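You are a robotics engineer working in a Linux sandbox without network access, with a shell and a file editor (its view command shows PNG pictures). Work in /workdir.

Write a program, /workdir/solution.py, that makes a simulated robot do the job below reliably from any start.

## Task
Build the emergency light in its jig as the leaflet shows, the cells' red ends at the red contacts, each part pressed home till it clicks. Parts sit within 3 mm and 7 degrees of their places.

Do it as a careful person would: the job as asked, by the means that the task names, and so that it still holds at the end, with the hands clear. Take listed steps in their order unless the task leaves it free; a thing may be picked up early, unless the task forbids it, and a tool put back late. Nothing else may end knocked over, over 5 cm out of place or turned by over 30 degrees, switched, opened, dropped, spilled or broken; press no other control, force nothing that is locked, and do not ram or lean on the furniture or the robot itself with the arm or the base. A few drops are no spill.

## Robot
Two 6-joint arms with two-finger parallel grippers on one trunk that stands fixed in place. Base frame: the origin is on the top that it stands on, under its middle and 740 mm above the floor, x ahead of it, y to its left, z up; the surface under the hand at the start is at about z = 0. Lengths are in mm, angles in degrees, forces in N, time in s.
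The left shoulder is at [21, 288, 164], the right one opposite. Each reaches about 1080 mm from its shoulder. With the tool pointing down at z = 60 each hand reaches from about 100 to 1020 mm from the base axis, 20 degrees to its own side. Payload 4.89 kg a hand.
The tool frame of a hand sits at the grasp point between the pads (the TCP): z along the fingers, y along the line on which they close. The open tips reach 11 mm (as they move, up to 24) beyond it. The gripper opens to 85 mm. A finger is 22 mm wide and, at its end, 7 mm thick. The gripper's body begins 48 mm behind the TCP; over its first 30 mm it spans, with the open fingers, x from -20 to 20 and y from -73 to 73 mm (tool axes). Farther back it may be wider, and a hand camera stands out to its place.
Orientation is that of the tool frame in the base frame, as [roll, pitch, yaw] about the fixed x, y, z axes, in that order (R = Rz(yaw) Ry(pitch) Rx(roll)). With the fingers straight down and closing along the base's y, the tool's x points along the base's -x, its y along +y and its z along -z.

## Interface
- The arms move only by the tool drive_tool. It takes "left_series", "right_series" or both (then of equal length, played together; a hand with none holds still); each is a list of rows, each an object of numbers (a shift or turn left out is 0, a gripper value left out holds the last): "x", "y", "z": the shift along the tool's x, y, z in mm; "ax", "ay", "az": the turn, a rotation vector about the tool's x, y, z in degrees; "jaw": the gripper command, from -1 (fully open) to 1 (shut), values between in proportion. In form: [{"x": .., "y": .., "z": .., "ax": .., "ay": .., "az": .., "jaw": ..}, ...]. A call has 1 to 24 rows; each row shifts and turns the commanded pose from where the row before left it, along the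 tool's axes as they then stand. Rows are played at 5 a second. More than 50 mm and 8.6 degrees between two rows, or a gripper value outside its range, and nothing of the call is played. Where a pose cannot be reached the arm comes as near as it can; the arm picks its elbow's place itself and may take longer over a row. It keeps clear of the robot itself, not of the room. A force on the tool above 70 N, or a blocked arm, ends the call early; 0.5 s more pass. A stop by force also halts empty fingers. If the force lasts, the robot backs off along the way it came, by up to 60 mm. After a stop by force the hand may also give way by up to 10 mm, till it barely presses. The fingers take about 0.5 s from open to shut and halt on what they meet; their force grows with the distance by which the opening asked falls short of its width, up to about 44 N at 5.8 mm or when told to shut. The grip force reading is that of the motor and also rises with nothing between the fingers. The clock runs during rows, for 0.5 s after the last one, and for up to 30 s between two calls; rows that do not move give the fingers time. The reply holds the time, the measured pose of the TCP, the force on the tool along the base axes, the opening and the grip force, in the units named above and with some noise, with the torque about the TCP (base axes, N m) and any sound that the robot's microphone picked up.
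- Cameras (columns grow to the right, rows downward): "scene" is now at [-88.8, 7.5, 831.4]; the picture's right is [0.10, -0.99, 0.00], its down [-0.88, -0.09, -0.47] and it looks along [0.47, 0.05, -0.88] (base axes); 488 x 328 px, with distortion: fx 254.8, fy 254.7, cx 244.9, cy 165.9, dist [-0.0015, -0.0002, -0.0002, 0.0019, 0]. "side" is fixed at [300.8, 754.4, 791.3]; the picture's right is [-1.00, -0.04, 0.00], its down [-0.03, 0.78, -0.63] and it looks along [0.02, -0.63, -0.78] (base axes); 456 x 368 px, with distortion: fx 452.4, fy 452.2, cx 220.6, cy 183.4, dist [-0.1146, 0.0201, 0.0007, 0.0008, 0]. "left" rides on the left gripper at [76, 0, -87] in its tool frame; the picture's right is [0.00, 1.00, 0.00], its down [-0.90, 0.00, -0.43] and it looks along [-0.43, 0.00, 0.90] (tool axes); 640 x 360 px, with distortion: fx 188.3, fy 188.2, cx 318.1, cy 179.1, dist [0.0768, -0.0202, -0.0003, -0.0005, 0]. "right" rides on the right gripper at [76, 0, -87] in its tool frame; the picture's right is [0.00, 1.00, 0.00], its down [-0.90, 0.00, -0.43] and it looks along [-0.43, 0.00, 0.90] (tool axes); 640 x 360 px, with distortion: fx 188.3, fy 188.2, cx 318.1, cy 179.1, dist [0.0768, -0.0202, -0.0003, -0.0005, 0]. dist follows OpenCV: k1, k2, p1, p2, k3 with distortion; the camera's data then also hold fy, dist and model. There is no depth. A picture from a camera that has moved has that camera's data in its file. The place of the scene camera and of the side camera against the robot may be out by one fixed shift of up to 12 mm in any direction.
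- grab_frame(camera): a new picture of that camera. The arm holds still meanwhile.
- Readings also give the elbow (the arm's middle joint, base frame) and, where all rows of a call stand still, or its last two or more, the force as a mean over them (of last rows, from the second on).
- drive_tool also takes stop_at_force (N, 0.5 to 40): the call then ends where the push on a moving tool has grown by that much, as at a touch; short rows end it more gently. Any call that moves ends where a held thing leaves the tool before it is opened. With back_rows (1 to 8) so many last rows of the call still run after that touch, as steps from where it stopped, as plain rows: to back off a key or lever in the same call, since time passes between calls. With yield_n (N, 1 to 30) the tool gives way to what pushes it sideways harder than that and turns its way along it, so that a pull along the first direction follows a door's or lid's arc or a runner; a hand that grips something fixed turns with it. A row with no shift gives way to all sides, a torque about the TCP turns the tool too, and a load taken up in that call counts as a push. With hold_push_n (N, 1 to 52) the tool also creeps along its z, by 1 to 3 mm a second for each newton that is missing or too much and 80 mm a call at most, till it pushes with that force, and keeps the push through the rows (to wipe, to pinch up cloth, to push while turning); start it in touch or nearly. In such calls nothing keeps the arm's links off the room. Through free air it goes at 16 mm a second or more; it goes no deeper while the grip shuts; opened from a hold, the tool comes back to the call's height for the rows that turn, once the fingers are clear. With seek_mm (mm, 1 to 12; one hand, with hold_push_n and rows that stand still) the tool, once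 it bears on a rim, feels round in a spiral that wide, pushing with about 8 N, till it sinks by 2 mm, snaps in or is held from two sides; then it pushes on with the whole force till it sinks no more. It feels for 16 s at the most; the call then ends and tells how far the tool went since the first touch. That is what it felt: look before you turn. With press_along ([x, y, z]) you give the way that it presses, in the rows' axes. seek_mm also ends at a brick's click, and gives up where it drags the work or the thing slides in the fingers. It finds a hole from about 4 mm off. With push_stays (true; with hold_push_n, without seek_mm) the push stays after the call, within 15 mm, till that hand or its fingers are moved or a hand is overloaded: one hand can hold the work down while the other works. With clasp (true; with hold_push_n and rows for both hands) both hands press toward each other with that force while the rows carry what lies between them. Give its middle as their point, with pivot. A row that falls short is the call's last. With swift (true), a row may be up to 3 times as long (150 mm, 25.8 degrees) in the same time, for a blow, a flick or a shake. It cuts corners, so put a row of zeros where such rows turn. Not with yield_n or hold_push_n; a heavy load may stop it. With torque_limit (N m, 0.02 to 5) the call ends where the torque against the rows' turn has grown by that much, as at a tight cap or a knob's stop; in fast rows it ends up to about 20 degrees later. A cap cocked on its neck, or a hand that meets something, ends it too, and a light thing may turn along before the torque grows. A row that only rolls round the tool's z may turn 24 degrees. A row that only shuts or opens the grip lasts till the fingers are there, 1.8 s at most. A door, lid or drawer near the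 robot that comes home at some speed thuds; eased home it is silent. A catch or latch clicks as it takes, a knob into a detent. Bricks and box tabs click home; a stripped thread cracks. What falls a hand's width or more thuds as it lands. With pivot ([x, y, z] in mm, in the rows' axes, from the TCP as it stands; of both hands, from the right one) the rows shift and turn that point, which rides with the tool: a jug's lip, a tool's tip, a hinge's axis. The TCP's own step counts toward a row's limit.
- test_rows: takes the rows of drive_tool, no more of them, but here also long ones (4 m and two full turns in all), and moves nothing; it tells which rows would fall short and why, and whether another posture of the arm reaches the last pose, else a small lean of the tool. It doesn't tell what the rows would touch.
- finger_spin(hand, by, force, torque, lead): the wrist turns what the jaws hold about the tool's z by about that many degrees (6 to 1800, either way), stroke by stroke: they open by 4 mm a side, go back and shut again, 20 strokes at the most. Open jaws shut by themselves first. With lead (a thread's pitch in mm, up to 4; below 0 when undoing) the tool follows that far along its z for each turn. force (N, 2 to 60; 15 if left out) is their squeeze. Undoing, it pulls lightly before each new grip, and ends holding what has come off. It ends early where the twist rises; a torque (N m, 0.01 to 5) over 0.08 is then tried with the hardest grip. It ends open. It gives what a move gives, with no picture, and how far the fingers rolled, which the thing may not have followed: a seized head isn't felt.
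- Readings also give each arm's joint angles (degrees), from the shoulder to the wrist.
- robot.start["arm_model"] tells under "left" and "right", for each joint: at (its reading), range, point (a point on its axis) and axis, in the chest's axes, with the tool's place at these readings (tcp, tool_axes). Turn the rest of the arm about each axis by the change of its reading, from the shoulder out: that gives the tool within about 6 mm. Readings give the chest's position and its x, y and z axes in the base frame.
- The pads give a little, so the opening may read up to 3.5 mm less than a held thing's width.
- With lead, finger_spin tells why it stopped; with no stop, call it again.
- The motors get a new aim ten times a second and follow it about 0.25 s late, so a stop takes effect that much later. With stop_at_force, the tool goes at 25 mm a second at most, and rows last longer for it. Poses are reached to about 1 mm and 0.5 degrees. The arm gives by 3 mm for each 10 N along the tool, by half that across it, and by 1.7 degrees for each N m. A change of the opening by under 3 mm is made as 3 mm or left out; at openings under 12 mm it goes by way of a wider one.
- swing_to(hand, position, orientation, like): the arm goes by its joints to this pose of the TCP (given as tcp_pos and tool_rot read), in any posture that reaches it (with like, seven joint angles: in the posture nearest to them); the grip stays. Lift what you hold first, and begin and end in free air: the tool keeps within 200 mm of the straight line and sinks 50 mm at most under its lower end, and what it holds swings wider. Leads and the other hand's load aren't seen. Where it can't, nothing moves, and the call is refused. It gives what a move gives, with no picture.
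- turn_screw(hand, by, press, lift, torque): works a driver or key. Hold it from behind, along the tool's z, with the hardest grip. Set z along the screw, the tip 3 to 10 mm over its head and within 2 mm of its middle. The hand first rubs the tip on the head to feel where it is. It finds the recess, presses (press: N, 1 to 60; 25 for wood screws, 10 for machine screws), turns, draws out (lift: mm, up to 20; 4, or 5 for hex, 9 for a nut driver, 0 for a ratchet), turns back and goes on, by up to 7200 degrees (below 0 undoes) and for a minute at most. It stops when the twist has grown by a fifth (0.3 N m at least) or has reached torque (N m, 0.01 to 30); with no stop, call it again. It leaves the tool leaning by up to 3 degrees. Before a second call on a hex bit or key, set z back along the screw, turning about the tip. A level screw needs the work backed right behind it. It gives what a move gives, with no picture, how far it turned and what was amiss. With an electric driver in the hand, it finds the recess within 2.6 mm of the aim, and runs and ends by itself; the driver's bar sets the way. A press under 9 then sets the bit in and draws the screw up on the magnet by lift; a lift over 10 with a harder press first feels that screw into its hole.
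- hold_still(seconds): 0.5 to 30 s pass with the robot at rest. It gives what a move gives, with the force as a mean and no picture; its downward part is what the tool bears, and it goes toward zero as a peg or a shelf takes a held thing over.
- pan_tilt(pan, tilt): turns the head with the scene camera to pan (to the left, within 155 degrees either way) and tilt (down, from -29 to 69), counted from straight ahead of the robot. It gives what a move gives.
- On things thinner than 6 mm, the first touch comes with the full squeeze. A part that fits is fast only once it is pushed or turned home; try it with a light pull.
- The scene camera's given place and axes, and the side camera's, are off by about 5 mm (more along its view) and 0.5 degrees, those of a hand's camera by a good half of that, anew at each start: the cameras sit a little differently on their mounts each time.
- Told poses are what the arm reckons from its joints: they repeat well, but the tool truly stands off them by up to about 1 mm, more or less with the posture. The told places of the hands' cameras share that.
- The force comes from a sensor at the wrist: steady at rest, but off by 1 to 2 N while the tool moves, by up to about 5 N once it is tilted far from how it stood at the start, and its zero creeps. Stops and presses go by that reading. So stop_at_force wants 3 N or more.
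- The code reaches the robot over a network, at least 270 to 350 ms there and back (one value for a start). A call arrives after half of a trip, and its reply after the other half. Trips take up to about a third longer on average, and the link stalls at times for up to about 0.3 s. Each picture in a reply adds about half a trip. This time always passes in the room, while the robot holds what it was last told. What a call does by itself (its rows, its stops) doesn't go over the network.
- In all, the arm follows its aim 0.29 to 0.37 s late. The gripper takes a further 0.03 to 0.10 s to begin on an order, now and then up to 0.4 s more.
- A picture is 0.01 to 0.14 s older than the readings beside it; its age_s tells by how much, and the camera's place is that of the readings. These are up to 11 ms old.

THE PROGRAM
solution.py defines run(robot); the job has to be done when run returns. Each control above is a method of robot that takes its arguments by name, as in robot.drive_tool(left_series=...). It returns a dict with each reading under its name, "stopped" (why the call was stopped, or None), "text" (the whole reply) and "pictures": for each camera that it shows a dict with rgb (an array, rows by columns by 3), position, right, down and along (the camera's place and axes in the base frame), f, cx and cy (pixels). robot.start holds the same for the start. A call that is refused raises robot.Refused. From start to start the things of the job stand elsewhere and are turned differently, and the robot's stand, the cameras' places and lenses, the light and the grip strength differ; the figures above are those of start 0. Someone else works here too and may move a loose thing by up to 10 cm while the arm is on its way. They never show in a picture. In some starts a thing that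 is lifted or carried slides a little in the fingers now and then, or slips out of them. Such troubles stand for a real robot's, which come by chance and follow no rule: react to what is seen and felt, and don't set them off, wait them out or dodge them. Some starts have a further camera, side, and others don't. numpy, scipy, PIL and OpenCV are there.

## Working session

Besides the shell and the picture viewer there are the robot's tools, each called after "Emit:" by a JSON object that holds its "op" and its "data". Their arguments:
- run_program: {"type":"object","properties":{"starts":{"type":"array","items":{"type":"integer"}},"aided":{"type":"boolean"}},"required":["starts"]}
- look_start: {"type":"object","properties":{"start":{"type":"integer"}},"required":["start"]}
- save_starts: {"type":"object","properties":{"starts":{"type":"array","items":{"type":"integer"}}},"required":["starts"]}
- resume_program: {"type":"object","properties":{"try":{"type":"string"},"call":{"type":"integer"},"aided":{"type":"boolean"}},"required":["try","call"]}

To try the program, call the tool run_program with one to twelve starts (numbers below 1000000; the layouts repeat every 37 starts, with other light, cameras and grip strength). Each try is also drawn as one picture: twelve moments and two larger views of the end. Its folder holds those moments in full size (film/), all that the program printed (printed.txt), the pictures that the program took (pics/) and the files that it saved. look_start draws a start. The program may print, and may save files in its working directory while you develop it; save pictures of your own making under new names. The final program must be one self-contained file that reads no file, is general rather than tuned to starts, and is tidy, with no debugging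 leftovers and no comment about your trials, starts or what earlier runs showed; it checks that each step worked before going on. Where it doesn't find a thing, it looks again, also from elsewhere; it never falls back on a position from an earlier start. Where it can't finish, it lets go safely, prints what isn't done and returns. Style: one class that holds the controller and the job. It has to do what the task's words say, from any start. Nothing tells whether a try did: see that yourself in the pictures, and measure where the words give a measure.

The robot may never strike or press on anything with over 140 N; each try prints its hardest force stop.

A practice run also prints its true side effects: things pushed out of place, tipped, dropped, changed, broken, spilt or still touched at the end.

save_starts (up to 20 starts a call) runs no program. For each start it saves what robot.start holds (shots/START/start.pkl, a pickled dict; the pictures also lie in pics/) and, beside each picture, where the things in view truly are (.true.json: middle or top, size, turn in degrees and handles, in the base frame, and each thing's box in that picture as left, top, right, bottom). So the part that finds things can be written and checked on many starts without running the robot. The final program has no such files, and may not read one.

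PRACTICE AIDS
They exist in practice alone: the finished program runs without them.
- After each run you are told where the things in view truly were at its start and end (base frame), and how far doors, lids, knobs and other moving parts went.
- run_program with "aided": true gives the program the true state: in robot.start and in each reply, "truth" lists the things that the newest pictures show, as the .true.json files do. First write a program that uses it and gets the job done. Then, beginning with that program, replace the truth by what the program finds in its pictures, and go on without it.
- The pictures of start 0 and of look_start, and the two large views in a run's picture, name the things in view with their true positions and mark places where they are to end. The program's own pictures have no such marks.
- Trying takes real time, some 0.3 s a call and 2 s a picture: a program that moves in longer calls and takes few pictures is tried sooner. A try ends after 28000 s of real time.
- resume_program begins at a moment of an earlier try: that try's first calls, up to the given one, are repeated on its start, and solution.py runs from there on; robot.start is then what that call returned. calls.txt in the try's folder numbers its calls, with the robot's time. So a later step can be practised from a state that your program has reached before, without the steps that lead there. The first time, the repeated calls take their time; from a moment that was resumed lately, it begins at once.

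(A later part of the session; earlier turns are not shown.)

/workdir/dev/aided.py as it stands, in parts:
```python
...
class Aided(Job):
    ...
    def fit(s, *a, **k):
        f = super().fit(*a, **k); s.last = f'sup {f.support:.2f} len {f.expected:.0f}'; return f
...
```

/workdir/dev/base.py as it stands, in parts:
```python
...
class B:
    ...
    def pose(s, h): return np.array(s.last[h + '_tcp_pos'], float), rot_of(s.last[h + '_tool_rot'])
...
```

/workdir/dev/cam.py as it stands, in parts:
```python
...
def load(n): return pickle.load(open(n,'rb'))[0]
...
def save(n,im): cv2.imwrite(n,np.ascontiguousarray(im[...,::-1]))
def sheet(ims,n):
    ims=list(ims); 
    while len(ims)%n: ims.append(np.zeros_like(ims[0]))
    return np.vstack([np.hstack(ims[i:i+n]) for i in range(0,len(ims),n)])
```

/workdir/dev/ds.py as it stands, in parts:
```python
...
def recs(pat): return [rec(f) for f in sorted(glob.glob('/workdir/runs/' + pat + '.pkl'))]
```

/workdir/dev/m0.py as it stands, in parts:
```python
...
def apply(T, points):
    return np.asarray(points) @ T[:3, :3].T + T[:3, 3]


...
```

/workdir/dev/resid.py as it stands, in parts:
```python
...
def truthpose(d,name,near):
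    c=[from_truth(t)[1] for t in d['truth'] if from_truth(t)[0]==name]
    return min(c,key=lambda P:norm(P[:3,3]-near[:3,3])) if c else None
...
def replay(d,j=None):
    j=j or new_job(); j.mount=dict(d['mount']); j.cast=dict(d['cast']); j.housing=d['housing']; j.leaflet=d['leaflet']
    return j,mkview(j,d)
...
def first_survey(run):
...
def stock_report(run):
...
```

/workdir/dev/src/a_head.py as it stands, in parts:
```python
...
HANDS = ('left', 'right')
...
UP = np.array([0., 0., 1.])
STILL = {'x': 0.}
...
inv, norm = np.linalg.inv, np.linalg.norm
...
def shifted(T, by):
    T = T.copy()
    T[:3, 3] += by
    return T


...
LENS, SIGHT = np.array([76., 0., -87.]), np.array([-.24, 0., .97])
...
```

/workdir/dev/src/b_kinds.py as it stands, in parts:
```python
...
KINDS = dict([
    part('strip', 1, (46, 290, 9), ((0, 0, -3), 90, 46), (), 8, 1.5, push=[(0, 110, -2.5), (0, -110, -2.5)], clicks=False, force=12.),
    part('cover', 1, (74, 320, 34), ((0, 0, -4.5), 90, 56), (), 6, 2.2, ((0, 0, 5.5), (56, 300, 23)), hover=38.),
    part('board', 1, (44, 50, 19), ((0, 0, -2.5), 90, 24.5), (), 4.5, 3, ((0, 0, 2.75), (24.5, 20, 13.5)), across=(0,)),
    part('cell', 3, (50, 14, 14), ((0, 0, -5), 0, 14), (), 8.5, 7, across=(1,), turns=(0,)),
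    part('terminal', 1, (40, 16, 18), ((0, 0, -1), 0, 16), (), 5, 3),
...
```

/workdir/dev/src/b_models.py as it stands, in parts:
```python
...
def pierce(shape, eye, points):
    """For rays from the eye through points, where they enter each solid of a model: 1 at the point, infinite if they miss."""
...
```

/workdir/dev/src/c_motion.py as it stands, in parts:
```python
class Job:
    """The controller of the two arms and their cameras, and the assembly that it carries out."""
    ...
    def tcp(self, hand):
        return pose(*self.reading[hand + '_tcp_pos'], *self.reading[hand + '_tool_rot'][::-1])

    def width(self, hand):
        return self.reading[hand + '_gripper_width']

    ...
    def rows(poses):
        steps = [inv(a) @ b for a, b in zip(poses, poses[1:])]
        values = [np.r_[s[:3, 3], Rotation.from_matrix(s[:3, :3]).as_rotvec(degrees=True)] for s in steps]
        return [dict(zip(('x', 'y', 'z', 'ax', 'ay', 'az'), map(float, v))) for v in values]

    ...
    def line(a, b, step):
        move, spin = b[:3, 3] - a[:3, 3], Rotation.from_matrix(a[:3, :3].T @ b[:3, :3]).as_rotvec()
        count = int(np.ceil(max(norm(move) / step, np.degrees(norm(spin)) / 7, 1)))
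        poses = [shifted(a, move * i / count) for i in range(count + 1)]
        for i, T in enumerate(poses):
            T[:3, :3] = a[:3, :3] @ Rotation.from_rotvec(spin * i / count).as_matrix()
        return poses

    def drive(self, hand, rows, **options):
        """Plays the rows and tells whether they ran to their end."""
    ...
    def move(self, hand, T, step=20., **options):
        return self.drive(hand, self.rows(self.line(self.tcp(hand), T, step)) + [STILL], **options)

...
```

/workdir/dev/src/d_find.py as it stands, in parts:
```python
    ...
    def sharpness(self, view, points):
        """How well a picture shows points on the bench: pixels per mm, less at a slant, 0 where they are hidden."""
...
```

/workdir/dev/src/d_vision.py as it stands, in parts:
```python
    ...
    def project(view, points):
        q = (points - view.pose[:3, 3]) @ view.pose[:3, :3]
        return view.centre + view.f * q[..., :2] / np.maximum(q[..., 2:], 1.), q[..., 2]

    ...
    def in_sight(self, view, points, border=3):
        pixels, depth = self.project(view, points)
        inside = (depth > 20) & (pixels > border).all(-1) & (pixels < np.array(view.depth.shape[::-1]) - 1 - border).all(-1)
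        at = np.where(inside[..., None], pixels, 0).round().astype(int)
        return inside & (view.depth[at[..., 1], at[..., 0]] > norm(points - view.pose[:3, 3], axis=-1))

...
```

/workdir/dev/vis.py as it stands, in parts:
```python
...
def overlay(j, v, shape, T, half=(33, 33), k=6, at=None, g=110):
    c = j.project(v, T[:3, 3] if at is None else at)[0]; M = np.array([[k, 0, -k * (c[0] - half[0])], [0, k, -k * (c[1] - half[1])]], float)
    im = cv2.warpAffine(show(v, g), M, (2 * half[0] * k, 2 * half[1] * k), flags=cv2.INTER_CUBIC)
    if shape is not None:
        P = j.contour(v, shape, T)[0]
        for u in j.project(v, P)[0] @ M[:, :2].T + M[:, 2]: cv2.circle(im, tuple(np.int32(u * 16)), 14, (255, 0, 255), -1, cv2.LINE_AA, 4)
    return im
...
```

```bash
cd /workdir; head -5 runs/019_start0/calls.txt; for t in 135.4 299.5 362.0 398.3 432.7 543.1 608.9 647.6; do grep -n " $t" runs/019_start0/calls.txt | head -2 | cut -c1-120; done; grep -E 'cover' runs/019_start0/log.txt | cut -c1-160 | head -20;  grep -E 'LOAD cover' -A6 runs/019_start0/log.txt | cut -c1-220 | head -30
```

```text
1 0.2 s test_rows
2 3.1 s drive_tool
3 4.2 s drive_tool
4 4.6 s test_rows
5 7.7 s drive_tool
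88:88 135.4 s drive_tool
189:189 299.5 s drive_tool
231:231 362.0 s drive_tool
255:255 398.3 s drive_tool
280:280 432.7 s drive_tool
358:358 543.1 s drive_tool
400:400 608.9 s drive_tool
428:428 647.6 s drive_tool
  39.1 STOCK 6 False [('strip', [247, 3, 4]), ('cover', [488, 52, 17]), ('board', [547, 291, 10]), ('cell', [321, -304, 7]), ('cell', [473, -291, 13]), ('cell',
  80.4 STOCK 12 False [('strip', [247, 3, 4]), ('cover', [488, 52, 17]), ('cell', [463, -290, 13]), ('cell', [471, -247, 13]), ('cell', [321, -304, 7]), ('termi
 268.4 STOCK 6 True [('strip', [247, 3, 4]), ('cover', [488, 52, 17]), ('board', [547, 290, 10]), ('cell', [321, -304, 7]), ('cell', [471, -290, 13]), ('cell', 
 764.8 INSPECT cover [ 0.3 -2.3 -0. ] 0.4 tilt 0 sup 0.76 len 977
 768.6 LOCATE cover [ 0.3 -3.4 -0. ] 0.4 tilt 0 sup 0.63 len 976
 776.8 TAKE cover ('left', 180, 0) True 17 True
 779.6 LOAD cover before [ 0.3 -4.  -0.1] -0.0 tilt 1 after [ 0.7 -4.  -0.2] -0.3 tilt 1 sup 0.51 len 763
 791.1 LOAD cover before [-0.1 -3.7 -0.1] 0.2 tilt 2 after [-0.2 -3.7 -0.2] 0.3 tilt 2 sup 0.49 len 759
 836.0 LOAD cover before [ 0.  -2.9  0.7] 0.1 tilt 1 after [ 0.1 -4.  -0.6] -0.3 tilt 1 sup 0.56 len 769
       SETBACK the cover is not home
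 879.9 STOCK 6 True [('cover', [230, 30, 17]), ('rest', [465, -289, 6]), ('stand', [345, 352, 6])]
 888.8 INSPECT cover [ 0.1  1.2 -0. ] -0.2 tilt 0 sup 0.82 len 927
 891.7 LOCATE cover [ 0.1 -4.1 -0. ] -0.2 tilt 0 sup 0.61 len 979
 900.0 TAKE cover ('left', 180, 0) True 9 True
 902.9 LOAD cover before [ 0.3 -4.5  0.1] 0.2 tilt 1 after [ 0.  -4.6 -0.3] 0.2 tilt 1 sup 0.48 len 765
 947.5 LOAD cover before [-0.4 -2.9  0.3] 0.1 tilt 1 after [ 0.1 -3.6 -0.9] 0.0 tilt 1 sup 0.52 len 767
       SETBACK the cover is not home
 991.7 STOCK 6 True [('cover', [230, 29, 17]), ('rest', [465, -289, 6]), ('stand', [345, 352, 6])]
1000.6 INSPECT cover [ 0.   0.5 -0. ] -0.1 tilt 0 sup 0.81 len 936
1003.5 LOCATE cover [-0.1 -4.4 -0. ] -0.0 tilt 0 sup 0.63 len 972
 779.6 LOAD cover before [ 0.3 -4.  -0.1] -0.0 tilt 1 after [ 0.7 -4.  -0.2] -0.3 tilt 1 sup 0.51 len 763
 781.9     l 4 [350.8, 19.1, 62.4] [180.0, -2.7, 90.4] F [-0.2, -0.2, -1.8] w 56.0
 783.6     l 7 [350.8, 18.5, 57.8] [-180.0, -2.5, 90.2] F [-0.5, 0.2, -1.2] w 56.0 stopped in row 4 (left hand): the force on the tool changed by as much as was asked; the commanded pose now lies on the row's line, as fa
 783.6 GAP 5.7
 785.1     l 3 [350.5, 18.2, 54.4] [-179.9, -1.9, 90.4] F [-2.5, 1.2, 4.0] w 56.0
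 786.6     l 3 [350.5, 18.1, 54.2] [180.0, -2.0, 90.4] F [-5.1, 2.2, 19.8] w 56.0
 788.1     l 3 [350.5, 18.0, 54.1] [180.0, -2.4, 90.4] F [-7.6, 4.3, 33.3] w 56.0
--
 791.1 LOAD cover before [-0.1 -3.7 -0.1] 0.2 tilt 2 after [-0.2 -3.7 -0.2] 0.3 tilt 2 sup 0.49 len 759
 793.4     l 4 [350.9, 18.7, 62.2] [-179.9, -3.9, 90.5] F [-0.9, 0.5, -1.3] w 56.0
 795.2     l 7 [350.9, 17.4, 56.9] [179.8, -3.5, 90.2] F [-0.6, -0.1, -0.5] w 56.0 stopped in row 5 (left hand): the force on the tool changed by as much as was asked; the commanded pose now lies on the row's line, as fa
 795.2 GAP 4.7
 796.7     l 3 [350.9, 17.6, 53.8] [-180.0, -3.1, 90.2] F [-1.8, -0.2, 6.1] w 56.0
 798.3     l 3 [350.9, 17.5, 53.7] [180.0, -3.3, 90.2] F [-5.8, 3.2, 22.3] w 56.0
 799.8     l 3 [350.9, 17.3, 53.6] [-180.0, -3.7, 90.2] F [-8.4, 5.3, 35.5] w 56.0
--
 836.0 LOAD cover before [ 0.  -2.9  0.7] 0.1 tilt 1 after [ 0.1 -4.  -0.6] -0.3 tilt 1 sup 0.56 len 769
 838.3     l 4 [229.8, 29.2, 41.6] [-179.8, -5.8, 90.3] F [-1.0, 0.4, -1.6] w 56.0
 840.0     l 6 [230.1, 28.6, 37.1] [-179.8, -5.5, 90.4] F [-1.4, 0.6, -0.3] w 56.0 stopped in row 5 (left hand): the force on the tool changed by as much as was asked; the commanded pose now lies on the row's line, as fa
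 840.0 GAP 3.7
 841.3     l 1 [230.2, 28.8, 36.9] [-179.8, -5.4, 90.3] F [-1.1, 1.0, -0.8] w 65.2
 843.3     l 5 [230.2, 25.1, 79.1] [-179.8, -5.4, 90.3] F [-0.7, 0.5, -1.2] w 65.2
       SETBACK the cover is not home
--
 902.9 LOAD cover before [ 0.3 -4.5  0.1] 0.2 tilt 1 after [ 0.  -4.6 -0.3] 0.2 tilt 1 sup 0.48 len 765
 905.2     l 4 [350.3, 19.3, 61.7] [179.7, -2.3, 90.2] F [-0.9, 0.7, -1.0] w 56.0
 906.9     l 7 [350.8, 19.1, 56.6] [179.9, -2.1, 90.0] F [-1.7, 1.3, -0.9] w 56.0 stopped in row 5 (left hand): the force on the tool changed by as much as was asked; the commanded pose now lies on the row's line, as far
 906.9 GAP 4.5
 908.5     l 3 [350.8, 19.1, 53.8] [179.9, -1.5, 90.1] F [-2.9, 1.0, 6.0] w 56.0
 910.0     l 3 [350.8, 19.0, 53.7] [179.9, -1.6, 90.1] F [-6.3, 4.0, 22.1] w 56.0
```

```bash
cd /workdir/dev; cat > /tmp/test_seek.py <<'EOF'

def run(robot):
    j = Job(Record(start=dict(robot.start, arm_model={h: dict(point=[[0, 0, 0]]) for h in HANDS}))); j.robot = robot
    hand = min(HANDS, key=lambda h: j.tcp(h)[2, 3]); H = j.tcp(hand); home = shifted(H, UP * -25)
    print(hand, j.width(hand), H[:3, 3])
    def rel(): return np.round(j.tcp(hand)[:3, 3] - home[:3, 3], 1), j.reading[hand + '_force']
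    def extra(): return [l[:330] for l in j.reading['text'].split('\n') if not l.startswith(('left_', 'right_', 'chest', 'head', 'clock', 'left joints', 'right joints', 'hardest'))]
    for off in [(0, 0), (2.5, 0), (0, 2.5), (-2.2, -2.2), (0, -3.5), (-3.5, 0)]:
        T = shifted(home, (*off, 0))
        j.move(hand, shifted(T, UP * 27), 10.)
        j.move(hand, shifted(T, UP * -4), 2.5, stop_at_force=4.)
        print(off, 'touch', *rel()); t0 = j.reading['clock']
        down = j.tcp(hand)[:3, :3].T @ -UP
        j.drive(hand, [STILL], hold_push_n=10., seek_mm=4., press_along=[float(v) for v in down])
        print('   seek', *rel(), j.clicked, round(j.reading['clock'] - t0, 1), extra())
        if j.clicked: break
        j.drive(hand, j.rows(j.line(j.tcp(hand), shifted(j.tcp(hand), UP * 24), 8.)) + [STILL])
        print('   up', *rel(), j.width(hand))
EOF
cat src/a_head.py src/b_models.py src/b_kinds.py src/c_motion.py /tmp/test_seek.py > ../solution.py; python3 -m py_compile ../solution.py
```

```text
(no output)
```

Emit:
{"op": "resume_program", "data": {"try": "019_start0", "call": 88}}

```text
start 0: the program ran to its end; ended at 216 s after 24 calls; force stops 0; side effects: em grommet1 is still touched; picture: runs/020_start0/film.png
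truly, at the start (base frame, mm): white led strip middle [248.0, 4.0, 5.0], turned -93.0 degrees; green cell middle [472.0, -248.0, 13.0], turned -100.0 degrees; green cell middle [464.0, -289.0, 13.0], turned -100.0 degrees; green cell middle [319.0, -304.0, 7.0], turned 51.0 degrees; charger board middle [547.0, 290.0, 9.0], turned -92.0 degrees; red fuse middle [389.0, 218.0, 6.0], turned -172.0 degrees; terminal block middle [368.0, 287.0, 9.0], turned -162.0 degrees; cable grommet middle [311.0, 424.0, 6.0], turned -163.0 degrees; cable grommet middle [162.0, 176.0, 6.0], turned -149.0 degrees; opal dome middle [383.0, -272.0, 7.0], turned -133.0 degrees; opal dome middle [244.0, -364.0, 7.0], turned -70.0 degrees; pilot cap middle [176.0, -90.0, 7.0], turned 53.0 degrees; clear cover middle [489.0, 53.0, 17.0], turned -90.0 degrees; emergency light leaflet middle [641.0, 8.0, 133.0], turned -90.0 degrees; cell rest middle [464.0, -289.0, 6.0], turned -100.0 degrees; emergency light housing middle [350.0, 20.0, 21.0], turned -90.0 degrees
truly, at the end (base frame, mm): white led strip middle [248.0, 4.0, 5.0], turned -93.0 degrees; green cell middle [472.0, -248.0, 13.0], turned -100.0 degrees; green cell middle [464.0, -289.0, 13.0], turned -100.0 degrees; green cell middle [319.0, -304.0, 7.0], turned 51.0 degrees; charger board middle [547.0, 290.0, 9.0], turned -92.0 degrees; red fuse middle [389.0, 218.0, 6.0], turned -172.0 degrees; terminal block middle [368.0, 287.0, 9.0], turned -162.0 degrees; cable grommet middle [311.0, 424.0, 6.0], turned -163.0 degrees; cable grommet middle [351.0, 179.0, 45.0], turned -90.0 degrees; opal dome middle [383.0, -272.0, 7.0], turned -133.0 degrees; opal dome middle [244.0, -364.0, 7.0], turned -70.0 degrees; pilot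 cap middle [176.0, -90.0, 7.0], turned 53.0 degrees; clear cover middle [489.0, 53.0, 17.0], turned -90.0 degrees; emergency light housing middle [350.0, 20.0, 21.0], turned -90.0 degrees; fuse stand middle [345.0, 350.0, 6.0], turned -90.0 degrees; emergency light leaflet middle [641.0, 8.0, 133.0], turned -90.0 degrees
left 20.0 [348.1 161.9  60.9]
(0, 0) touch [ 0.4 -0.2 17.4] [-0.8, -1.1, 2.3]
   seek [ 1.4 -0.7  6.2] [-0.6, -0.1, 1.5] False 3.9 ['the left tool went since the first touch: [1.0, -0.4, -11.0]', 'stopped in row 1 (left hand): it sank and bears again, or is held from two sides; the commanded pose is now the measured one']
   up [ 1.5 -0.8 29.8] [-1.0, -0.4, 0.9] 20.0
(2.5, 0) touch [ 2.6 -0.3  6.7] [-0.8, -1.1, 1.7]
   seek [ 1.  -1.1  6.3] [0.3, 0.0, 1.2] False 5.0 ['the left tool went since the first touch: [-1.6, -0.9, -0.1]', 'stopped in row 1 (left hand): it sank and bears again, or is held from two sides; the commanded pose is now the measured one']
   up [ 0.9 -0.8 29.8] [-1.0, -0.3, 1.3] 20.0
(0, 2.5) touch [ 0.6  2.1 20.4] [-0.4, -0.5, 2.6]
   seek [-4.7  1.  17.1] [-0.4, 0.3, 2.6] False 10.2 ['the left tool went since the first touch: [-5.0, -1.0, -3.2]', 'stopped in row 1 (left hand): it sank and bears again, or is held from two sides; the commanded pose is now the measured one']
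   up [-5.   0.8 41.3] [-0.4, -0.6, 0.2] 20.0
(-2.2, -2.2) touch [-2.  -2.6 20.5] [-0.9, -0.6, 1.9]
   seek [-3.3  1.2 17. ] [-0.5, -1.1, 2.2] False 8.5 ['the left tool went since the first touch: [-1.4, 4.0, -3.6]', 'stopped in row 1 (left hand): it sank and bears again, or is held from two sides; the commanded pose is now the measured one']
   up [-3.3  1.2 40.3] [-1.0, -0.8, 1.0] 20.0
(0, -3.5) touch [-0.2 -3.5 20.8] [-0.6, -0.6, 2.3]
   seek [ 1.5 -1.   5.8] [-0.5, -0.4, 2.7] False 11.1 ['the left tool went since the first touch: [1.7, 3.0, -14.8]', 'stopped in row 1 (left hand): it sank and bears again, or is held from two sides; the commanded pose is now the measured one']
   up [ 1.2 -0.9 29.5] [-0.4, -0.5, 0.4] 20.0
(-3.5, 0) touch [-3.7 -0.2 17.4] [-0.7, -0.7, 1.9]
   seek [3.2 0.4 7.2] [-0.9, -1.0, 2.0] False 10.3 ['the left tool went since the first touch: [6.6, 0.7, -10.0]', 'stopped in row 1 (left hand): it sank and bears again, or is held from two sides; the commanded pose is now the measured one']
   up [ 2.9  0.6 31.3] [0.3, 0.2, 0.9] 20.0
```

Emit:
{"op": "resume_program", "data": {"try": "019_start0", "call": 189}}

```text
start 0: the program ran to its end; ended at 394 s after 24 calls; force stops 0; side effects: em charger is still touched; picture: runs/021_start0/film.png
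truly, at the start (base frame, mm): white led strip middle [248.0, 4.0, 5.0], turned -93.0 degrees; green cell middle [472.0, -248.0, 13.0], turned -100.0 degrees; green cell middle [464.0, -289.0, 13.0], turned -100.0 degrees; green cell middle [319.0, -304.0, 7.0], turned 51.0 degrees; charger board middle [547.0, 290.0, 9.0], turned -92.0 degrees; red fuse middle [389.0, 218.0, 6.0], turned -172.0 degrees; terminal block middle [368.0, 287.0, 9.0], turned -162.0 degrees; cable grommet middle [311.0, 424.0, 6.0], turned -163.0 degrees; cable grommet middle [162.0, 176.0, 6.0], turned -149.0 degrees; opal dome middle [383.0, -272.0, 7.0], turned -133.0 degrees; opal dome middle [244.0, -364.0, 7.0], turned -70.0 degrees; pilot cap middle [176.0, -90.0, 7.0], turned 53.0 degrees; clear cover middle [489.0, 53.0, 17.0], turned -90.0 degrees; emergency light leaflet middle [641.0, 8.0, 133.0], turned -90.0 degrees; cell rest middle [464.0, -289.0, 6.0], turned -100.0 degrees; emergency light housing middle [350.0, 20.0, 21.0], turned -90.0 degrees
truly, at the end (base frame, mm): white led strip middle [248.0, 4.0, 5.0], turned -93.0 degrees; green cell middle [472.0, -248.0, 13.0], turned -100.0 degrees; green cell middle [464.0, -289.0, 13.0], turned -100.0 degrees; green cell middle [319.0, -304.0, 7.0], turned 51.0 degrees; charger board middle [346.0, 40.0, 38.0], turned 90.0 degrees; red fuse middle [389.0, 218.0, 6.0], turned -172.0 degrees; terminal block middle [368.0, 287.0, 9.0], turned -162.0 degrees; cable grommet middle [349.0, -139.0, 15.0], turned 88.0 degrees; cable grommet middle [349.0, 178.0, 15.0], turned -90.0 degrees; opal dome middle [383.0, -272.0, 7.0], turned -133.0 degrees; opal dome middle [244.0, -364.0, 7.0], turned -70.0 degrees; pilot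 cap middle [176.0, -90.0, 7.0], turned 53.0 degrees; clear cover middle [489.0, 53.0, 17.0], turned -90.0 degrees; emergency light housing middle [349.0, 19.0, 21.0], turned -90.0 degrees; emergency light leaflet middle [641.0, 8.0, 133.0], turned -90.0 degrees; fuse stand middle [345.0, 350.0, 6.0], turned -90.0 degrees
left 23.9 [351.8  41.   63.3]
(0, 0) touch [-0.8 -0.3  2.3] [-0.4, 0.5, -0.8]
   seek [-2.9  1.2  0.1] [0.6, 0.7, -0.3] False 5.5 ['the left tool went since the first touch: [-2.3, 1.7, 0.4]', 'stopped in row 1 (left hand): it sank and bears again, or is held from two sides; the commanded pose is now the measured one']
   up [-3.   1.2 23.7] [-0.4, 0.9, -0.6] 23.9
(2.5, 0) touch [ 2.5 -0.7  4. ] [-0.3, 0.8, 0.2]
   seek [-2.3  0.9 -0.1] [0.9, -0.6, 0.3] False 9.7 ['the left tool went since the first touch: [-4.9, 1.6, -4.2]', 'stopped in row 1 (left hand): it sank and bears again, or is held from two sides; the commanded pose is now the measured one']
   up [-2.5  1.  23.6] [-0.2, 0.5, -1.3] 23.9
(0, 2.5) touch [-0.6  1.4  2.5] [-0.1, -1.4, -0.2]
   seek [-2.8 -0.2 -0.1] [0.5, 0.7, 0.2] False 6.3 ['the left tool went since the first touch: [-2.1, -1.2, -2.1]', 'stopped in row 1 (left hand): it sank and bears again, or is held from two sides; the commanded pose is now the measured one']
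   up [-2.9 -0.1 23.9] [-0.1, 0.6, -1.0] 23.9
(-2.2, -2.2) touch [-1.9 -2.5  3.9] [-0.9, 0.7, 0.1]
   seek [-2.   1.1 -0.3] [-0.1, -1.2, -0.1] False 8.6 ['the left tool went since the first touch: [-0.1, 3.4, -4.0]', 'stopped in row 1 (left hand): it sank and bears again, or is held from two sides; the commanded pose is now the measured one']
   up [-2.2  1.1 24. ] [-0.1, 0.8, -1.5] 23.9
(0, -3.5) touch [ 0.8 -3.6  3.9] [0.0, 0.9, -0.5]
   seek [-2.9 -0.6 -0.2] [0.3, 0.7, -0.1] False 8.4 ['the left tool went since the first touch: [-3.6, 2.9, -4.1]', 'stopped in row 1 (left hand): it sank and bears again, or is held from two sides; the commanded pose is now the measured one']
   up [-3.1 -0.5 23.7] [-0.5, 0.3, -0.3] 23.9
(-3.5, 0) touch [-2.9  0.6  1.6] [0.1, 0.5, -0.8]
   seek [-2.6 -1.4 -0.7] [4.8, 6.7, 7.1] False 17.7 ['the left tool went since the first touch: [0.0, -1.6, 0.0]']
   up [-4.9 -2.4 19.7] [-1.0, 0.2, -1.0] 23.9
```

Emit:
{"op": "resume_program", "data": {"try": "019_start0", "call": 231}}

```text
start 0: the program ran to its end; ended at 383 s after 3 calls; force stops 0; side effects: em fuse is still touched; picture: runs/022_start0/film.png
truly, at the start (base frame, mm): white led strip middle [248.0, 4.0, 5.0], turned -93.0 degrees; green cell middle [472.0, -248.0, 13.0], turned -100.0 degrees; green cell middle [464.0, -289.0, 13.0], turned -100.0 degrees; green cell middle [319.0, -304.0, 7.0], turned 51.0 degrees; charger board middle [547.0, 290.0, 9.0], turned -92.0 degrees; red fuse middle [389.0, 218.0, 6.0], turned -172.0 degrees; terminal block middle [368.0, 287.0, 9.0], turned -162.0 degrees; cable grommet middle [311.0, 424.0, 6.0], turned -163.0 degrees; cable grommet middle [162.0, 176.0, 6.0], turned -149.0 degrees; opal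 dome middle [383.0, -272.0, 7.0], turned -133.0 degrees; opal dome middle [244.0, -364.0, 7.0], turned -70.0 degrees; pilot cap middle [176.0, -90.0, 7.0], turned 53.0 degrees; clear cover middle [489.0, 53.0, 17.0], turned -90.0 degrees; emergency light leaflet middle [641.0, 8.0, 133.0], turned -90.0 degrees; cell rest middle [464.0, -289.0, 6.0], turned -100.0 degrees; emergency light housing middle [350.0, 20.0, 21.0], turned -90.0 degrees
truly, at the end (base frame, mm): white led strip middle [248.0, 4.0, 5.0], turned -93.0 degrees; green cell middle [472.0, -248.0, 13.0], turned -100.0 degrees; green cell middle [464.0, -289.0, 13.0], turned -100.0 degrees; green cell middle [319.0, -304.0, 7.0], turned 51.0 degrees; charger board middle [350.0, 41.0, 17.0], turned 90.0 degrees; red fuse middle [350.0, 91.0, 17.0], turned 91.0 degrees; terminal block middle [368.0, 287.0, 9.0], turned -162.0 degrees; cable grommet middle [349.0, -139.0, 15.0], turned 88.0 degrees; cable grommet middle [350.0, 178.0, 15.0], turned -90.0 degrees; opal dome middle [383.0, -272.0, 7.0], turned -133.0 degrees; opal dome middle [244.0, -364.0, 7.0], turned -70.0 degrees; pilot cap middle [176.0, -90.0, 7.0], turned 53.0 degrees; clear cover middle [489.0, 53.0, 17.0], turned -90.0 degrees; emergency light housing middle [350.0, 19.0, 21.0], turned -90.0 degrees; fuse stand middle [345.0, 350.0, 6.0], turned -90.0 degrees; emergency light leaflet middle [641.0, 8.0, 133.0], turned -90.0 degrees
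left 25.9 [349.4 107.5  61.9]
(0, 0) touch [0.6 0.3 6.4] [0.2, 2.8, -3.3]
   seek [0.  0.5 1. ] [0.0, 3.3, -1.4] True 16.3 ['the left tool went since the first touch: [-0.7, 0.1, -4.8]', 'heard: snap', 'stopped in row 1 (left hand): it sank and bears again, or is held from two sides; the commanded pose is now the measured one']
```

Emit:
{"op": "resume_program", "data": {"try": "019_start0", "call": 400}}

```text
start 0: the program ran to its end; ended at 631 s after 7 calls; force stops 0; side effects: em pilot is still touched; picture: runs/023_start0/film.png
truly, at the start (base frame, mm): white led strip middle [248.0, 4.0, 5.0], turned -93.0 degrees; green cell middle [472.0, -248.0, 13.0], turned -100.0 degrees; green cell middle [464.0, -289.0, 13.0], turned -100.0 degrees; green cell middle [319.0, -304.0, 7.0], turned 51.0 degrees; charger board middle [547.0, 290.0, 9.0], turned -92.0 degrees; red fuse middle [389.0, 218.0, 6.0], turned -172.0 degrees; terminal block middle [368.0, 287.0, 9.0], turned -162.0 degrees; cable grommet middle [311.0, 424.0, 6.0], turned -163.0 degrees; cable grommet middle [162.0, 176.0, 6.0], turned -149.0 degrees; opal dome middle [383.0, -272.0, 7.0], turned -133.0 degrees; opal dome middle [244.0, -364.0, 7.0], turned -70.0 degrees; pilot cap middle [176.0, -90.0, 7.0], turned 53.0 degrees; clear cover middle [489.0, 53.0, 17.0], turned -90.0 degrees; emergency light leaflet middle [641.0, 8.0, 133.0], turned -90.0 degrees; cell rest middle [464.0, -289.0, 6.0], turned -100.0 degrees; emergency light housing middle [350.0, 20.0, 21.0], turned -90.0 degrees
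truly, at the end (base frame, mm): white led strip middle [351.0, 21.0, 37.0], turned -90.0 degrees; green cell middle [351.0, -14.0, 15.0], turned -90.0 degrees; green cell middle [351.0, -78.0, 15.0], turned -90.0 degrees; green cell middle [351.0, -46.0, 15.0], turned -90.0 degrees; charger board middle [351.0, 43.0, 17.0], turned 90.0 degrees; red fuse middle [351.0, 92.0, 16.0], turned 90.0 degrees; terminal block middle [351.0, 127.0, 13.0], turned -90.0 degrees; cable grommet middle [351.0, -138.0, 15.0], turned 88.0 degrees; cable grommet middle [351.0, 179.0, 15.0], turned -90.0 degrees; opal dome middle [383.0, -272.0, 7.0], turned -133.0 degrees; opal dome middle [244.0, -364.0, 7.0], turned -70.0 degrees; pilot cap middle [351.0, 21.0, 41.0], turned 113.0 degrees; clear cover middle [489.0, 53.0, 17.0], turned -90.0 degrees; emergency light housing middle [351.0, 21.0, 21.0], turned -90.0 degrees; emergency light leaflet middle [641.0, 8.0, 133.0], turned -90.0 degrees; fuse stand middle [345.0, 350.0, 6.0], turned -90.0 degrees
left 12.8 [351.5  19.9  88.2]
(0, 0) touch [ 0.1 -0.3  0.7] [-0.7, 1.4, 0.2]
   seek [1.5 1.9 0.5] [-2.6, -0.2, 0.0] False 6.9 ['the left tool went since the first touch: [1.2, 2.4, 0.3]', 'stopped in row 1 (left hand): it sank and bears again, or is held from two sides; the commanded pose is now the measured one']
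   up [ 1.3  2.2 24.3] [-1.0, 0.5, -1.0] 12.8
(2.5, 0) touch [2.1 0.  5.2] [-0.9, 0.1, -0.3]
   seek [ 0.8  1.2 -0.5] [-1.3, 0.4, 0.3] True 3.9 ['the left tool went since the first touch: [-1.5, 1.3, -5.9]', 'heard: snap', 'stopped in row 1 (left hand): it sank and bears again, or is held from two sides; the commanded pose is now the measured one']
```

```bash
cd /workdir/dev; export OMP_NUM_THREADS=1; cat > /tmp/x.py <<'EOF'
exec(open('resid.py').read())
runs=[r.split('/')[-1] for r in sorted(glob.glob('/workdir/runs/01[789]*'))]
ims=[]
for run in runs:
    try: j,ch=stock_report(run)
    except Exception as e: print(run,repr(e)); continue
EOF
time python3 - < /tmp/x.py
```

```text
017_start0 KeyError('mount')
017_start25 KeyError('mount')
017_start32 KeyError('mount')
017_start6 KeyError('mount')
018_start0 KeyError('mount')
018_start25 KeyError('mount')
018_start6 KeyError('mount')
start0 strip .73/.95 (x0.97) cover .56/.88 (x0.80) board .19/.70 cell .60/.71,.55/.56!,.56/.54! termi .38/.81 fuse .47/.84 dome .74/.85,.74/.81 rest .41/.76 stand .48/.67 gromm .50/.86,.41/.94 cap .44/.97
start1 strip .74/.67! (x0.83) cover .49/.76! (x0.77) board .30/.71 cell .58/.71!,.66/.61!,.48/.46! termi .57/.95 fuse .55/.97 dome .71/.88,.75/.65! rest .62/.55! stand .49/.69 gromm .50/.87,.53/.80 cap .59/.77
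start2 strip .73/.96 (x1.02) cover .51/.79 (x0.78) board .25/.80 cell .54/.75,.56/.70,.52/.58 termi .45/.90 fuse .40/.72 dome .72/.99,.83/.73 rest .77/.62 (x0.97) stand .39/.86 gromm .49/.95,.52/.91 cap .61/.86
start3 strip .75/.98 (x1.18) cover .54/.84 (x0.79) board  MISSING cell .70/.76,.61/.74,.60/.67! termi .45/.71 fuse .52/.83 dome .74/.78,.71/.72 rest .77/.64 stand .47/.74! gromm .48/.87,.55/.75! cap .47/.97
real	0m18.041s
user	0m17.516s
sys	0m0.371s
```

```bash
cd /workdir/dev; export OMP_NUM_THREADS=1; cat > /tmp/x.py <<'EOF'
exec(open('resid.py').read())
runs=[r.split('/')[-1] for r in sorted(glob.glob('/workdir/runs/019*'))]
ims=[]
def samples(j,v,shape,T):
    eye=apply(inv(T),v.pose[:3,3]); m=shape.middles[shape.solid]
    P=np.vstack([m+t*(shape.points-m) for t in (.3,.55,.75)]); e=pierce(shape,eye,P); ok=np.isfinite(e.min(1))&j.in_sight(v,apply(T,P))
    if not ok.any(): return np.zeros(0,int),np.zeros((0,3))
    px=j.project(v,apply(T,P[ok]))[0].astype(np.float32)
    return shape.colours[e.argmin(1)][ok], cv2.remap(v.rgb,px[None],None,cv2.INTER_LINEAR)[0]
for run in runs:
    j,views,truth=first_survey(run)
    T=[P for n,P in truth if n=='board'][0]
    worth=[j.sharpness(v,T[None,:3,3]+UP*15)[0] for v in views]; v=views[int(np.argmax(worth))]
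    F=j.fit([v],KINDS['board'].shape,T,(4,4,.01,.01,.01,3)); c,rgb=samples(j,v,KINDS['board'].shape,F.pose)
    print(run,np.round(worth,2),{k:np.median(rgb[c==k],0) for k in np.unique(c)})
    ims.append(overlay(j,v,None,F.pose,(25,25),6))
for run in runs:
    ds=recs(run+'/v*inspect_board')
    if not ds: ims.append(ims[0]*0); continue
    j,v=replay(ds[0]); T=truthpose(ds[0],'board',ds[0]['thing'][1])
    F=j.fit([v],KINDS['board'].shape,T,(4,4,.01,.01,.01,3)); c,rgb=samples(j,v,KINDS['board'].shape,F.pose)
    print(run,{k:np.median(rgb[c==k],0) for k in np.unique(c)})
    ims.append(overlay(j,v,None,F.pose,(50,50),3))
cam.save('/workdir/pics/a.png',cam.sheet(ims,4))
EOF
time python3 - < /tmp/x.py
```

```text
019_start0 [0.32 0.22 0.33 0.   0.   0.  ] {np.int64(2): array([1.12, 0.96, 0.24], dtype=float32), np.int64(4): array([0.23, 0.53, 0.31], dtype=float32), np.int64(6): array([0.68, 0.82, 0.91], dtype=float32), np.int64(7): array([0.42, 0.42, 0.32], dtype=float32)}
019_start1 [0.45 0.27 0.   0.5  0.   0.  ] {np.int64(2): array([1.25, 1.16, 0.47], dtype=float32), np.int64(4): array([0.35, 0.57, 0.37], dtype=float32), np.int64(6): array([1.15, 1.23, 1.24], dtype=float32), np.int64(7): array([0.49, 0.49, 0.36], dtype=float32)}
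019_start2 [0.39 0.26 0.   0.44 0.   0.  ] {np.int64(2): array([1.42, 1.24, 0.45], dtype=float32), np.int64(4): array([0.27, 0.58, 0.33], dtype=float32), np.int64(6): array([1.  , 1.08, 1.09], dtype=float32), np.int64(7): array([0.48, 0.47, 0.35], dtype=float32)}
019_start3 [0.41 0.23 0.   0.41 0.   0.4 ] {np.int64(2): array([1.39, 1.28, 0.63], dtype=float32), np.int64(4): array([0.52, 0.7 , 0.46], dtype=float32), np.int64(6): array([0.94, 1.1 , 1.07], dtype=float32), np.int64(7): array([0.93, 0.84, 0.45], dtype=float32)}
019_start0 {np.int64(2): array([1.7 , 1.47, 0.45], dtype=float32), np.int64(4): array([0.37, 0.59, 0.4 ], dtype=float32), np.int64(6): array([1.23, 1.28, 1.28], dtype=float32), np.int64(7): array([0.48, 0.5 , 0.46], dtype=float32)}
019_start1 {np.int64(2): array([1.62, 1.44, 0.52], dtype=float32), np.int64(4): array([0.41, 0.6 , 0.45], dtype=float32), np.int64(6): array([1.5 , 1.6 , 1.62], dtype=float32), np.int64(7): array([0.53, 0.55, 0.54], dtype=float32)}
019_start2 {np.int64(2): array([1.67, 1.47, 0.6 ], dtype=float32), np.int64(4): array([0.53, 0.74, 0.58], dtype=float32), np.int64(6): array([1.74, 1.8 , 1.82], dtype=float32), np.int64(7): array([0.59, 0.61, 0.59], dtype=float32)}
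019_start3 {np.int64(2): array([1.67, 1.47, 0.55], dtype=float32), np.int64(4): array([0.46, 0.68, 0.51], dtype=float32), np.int64(6): array([1.44, 1.52, 1.51], dtype=float32), np.int64(7): array([0.57, 0.58, 0.54], dtype=float32)}
real	0m1.991s
user	0m1.819s
sys	0m0.254s
```

View /workdir/pics/a.png

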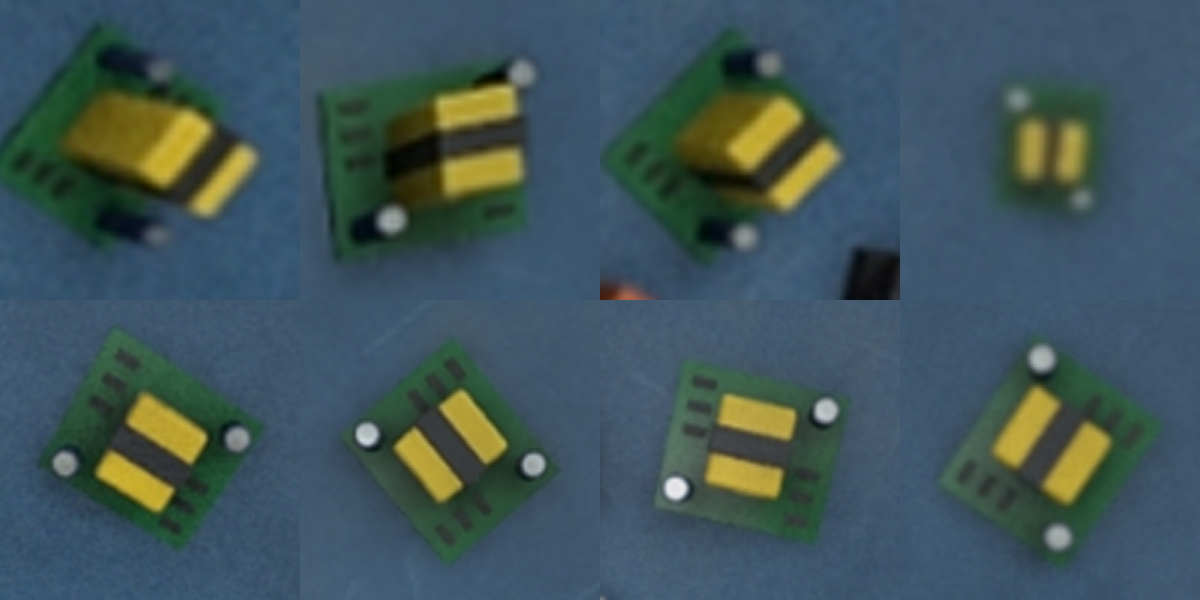

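```bash
cd /workdir/dev; export OMP_NUM_THREADS=1; cat > /tmp/x.py <<'EOF'
exec(open('resid.py').read())
for run in ('019_start0','019_start3'):
    E=[]
    for f in sorted(glob.glob(f'/workdir/runs/{run}/v*.pkl'))[:90]:
        d=pickle.load(open(f,'rb')); T=d['tcp'][d['hand']]; E.append((apply(inv(T),np.array(d['pic']['position'])),d['tag'],d['hand']))
    for tag in ('overview','look_round','inspect','locate','sight_load','confirm'):
        a=np.array([e-LENS for e,t,h in E if t==tag]); print(run,tag,len(a),a.mean(0),a.std(0),abs(a-np.median(a,0)).max(0))
EOF
python3 - < /tmp/x.py; sed -n '/295/,/312/p' ../runs/019_start0/log.txt | cut -c1-150 | head -5;  awk '$1>=283 && $1<=312' ../runs/019_start0/log.txt | cut -c1-330
```

```text
019_start0 overview 7 [-0.45 -0.07 -0.46] [0.47 0.16 0.13] [0.85 0.26 0.31]
019_start0 look_round 14 [-0.44 -0.11 -0.45] [0.63 0.21 0.21] [1.05 0.41 0.64]
019_start0 inspect 18 [-0.24 -0.03 -0.42] [0.48 0.31 0.19] [1.23 0.73 0.45]
019_start0 locate 14 [-0.29 -0.06 -0.54] [0.53 0.2  0.16] [1.27 0.44 0.39]
019_start0 sight_load 15 [-0.19 -0.04 -0.41] [0.54 0.16 0.21] [1.3  0.37 0.36]
019_start0 confirm 11 [-0.34 -0.07 -0.48] [0.6  0.18 0.15] [1.16 0.31 0.37]
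019_start3 overview 2 [-0.25  0.2  -0.5 ] [0.65 0.1  0.2 ] [0.65 0.1  0.2 ]
019_start3 look_round 12 [-0.57 -0.14 -0.44] [0.64 0.25 0.21] [1.17 0.56 0.42]
019_start3 inspect 20 [-0.39 -0.08 -0.47] [0.7  0.25 0.15] [1.07 0.6  0.32]
019_start3 locate 17 [-0.45 -0.11 -0.42] [0.62 0.13 0.11] [1.15 0.29 0.21]
019_start3 sight_load 17 [-0.45 -0.15 -0.44] [0.61 0.27 0.18] [1.09 0.85 0.37]
019_start3 confirm 11 [-0.43 -0.13 -0.45] [0.61 0.24 0.16] [1.3  0.57 0.27]
1295.7     l 1 [230.0, 28.7, 37.2] [-179.8, -6.8, 89.5] F [-1.4, 0.3, -0.7] w 65.2
1297.9     l 6 [230.4, 24.8, 78.3] [-179.8, -6.8, 89.5] F [-0.9, 0.7, -1.5] w 65.2
       SETBACK the cover is not home
1297.9 STEP
1302.2     l 15 [420.5, 400.6, 429.7] [-179.7, 0.0, 179.8] F [-1.1, 0.8, -1.1] w 65.2
 283.5     l 11 [547.0, 290.3, 72.8] [-179.8, -0.2, -91.6] F [-0.2, 0.7, -0.6] w 36.0
 283.5 look 40 locate
 283.5 LOCATE board [-0.4  1.1  0.5] 0.0 tilt 0 sup 0.82 len 419
 285.9     l 4 [546.4, 291.3, 46.8] [-179.9, 0.2, -92.2] F [-0.3, 1.0, -0.4] w 36.0
 288.0     l 6 [546.7, 291.4, 29.7] [-179.9, 0.2, -92.2] F [-0.3, 0.2, -0.3] w 36.0
 289.3     l 1 [546.7, 291.4, 29.9] [-179.8, 0.2, -92.2] F [0.1, 0.6, 0.3] w 23.9
 291.4     l 4 [546.3, 291.5, 57.7] [-179.9, 0.2, -92.2] F [-0.6, 0.2, -1.0] w 23.9
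 291.4 TAKE board ('left', 0, 0) True 13 True
 299.5     l 28 [351.9, 40.8, 63.4] [-179.8, 0.2, 90.3] F [-0.6, 0.4, -0.4] w 23.9
 299.5 look 41 sight_load
 299.5 HOUSING [ 0.4 -0.9  0. ] -0.0 tilt 0 sup 0.88 len 532
 299.5 LOAD board before [-0.2 -1.   0.2] 0.3 tilt 0 after [ 0. -1.  0.] 0.4 tilt 0 sup 0.66 len 337
 301.5     l 3 [350.0, 39.7, 45.0] [-179.8, -0.3, 89.6] F [-0.1, 1.3, -0.8] w 23.9
 303.3     l 6 [350.3, 40.0, 38.4] [179.7, -0.4, 89.6] F [-0.5, 0.2, 1.1] w 23.9 stopped in row 5 (left hand): the force on the tool changed by as much as was asked; the commanded pose now lies on the row's line, as far along as the tool got
 303.3 GAP 1.5
 304.9     l 3 [350.7, 39.7, 37.9] [179.7, -0.4, 89.6] F [-3.0, 2.7, 15.4] w 23.9
 306.4     l 3 [350.1, 40.1, 37.0] [179.8, -0.3, 89.6] F [-6.6, 7.4, 30.3] w 23.9 heard: snap
 307.4     l 1 [350.1, 40.1, 37.0] [179.8, -0.3, 89.6] F [-0.7, 1.7, 3.3] w 23.9
 309.2     l 1 [350.0, 40.1, 37.0] [179.8, -0.3, 89.6] F [-0.7, 0.7, -0.5] w 29.5
 311.1     l 5 [350.1, 39.5, 77.4] [179.8, -0.2, 89.6] F [-0.3, 0.8, -1.1] w 29.5
 311.1 look 42 confirm
 311.1 DONE board True True [ 0.4 -0.9 -0.5] -0.0 tilt 0 sup 0.72 len 405
 311.1 STEP
 311.1 look 43 check_leaflet
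```

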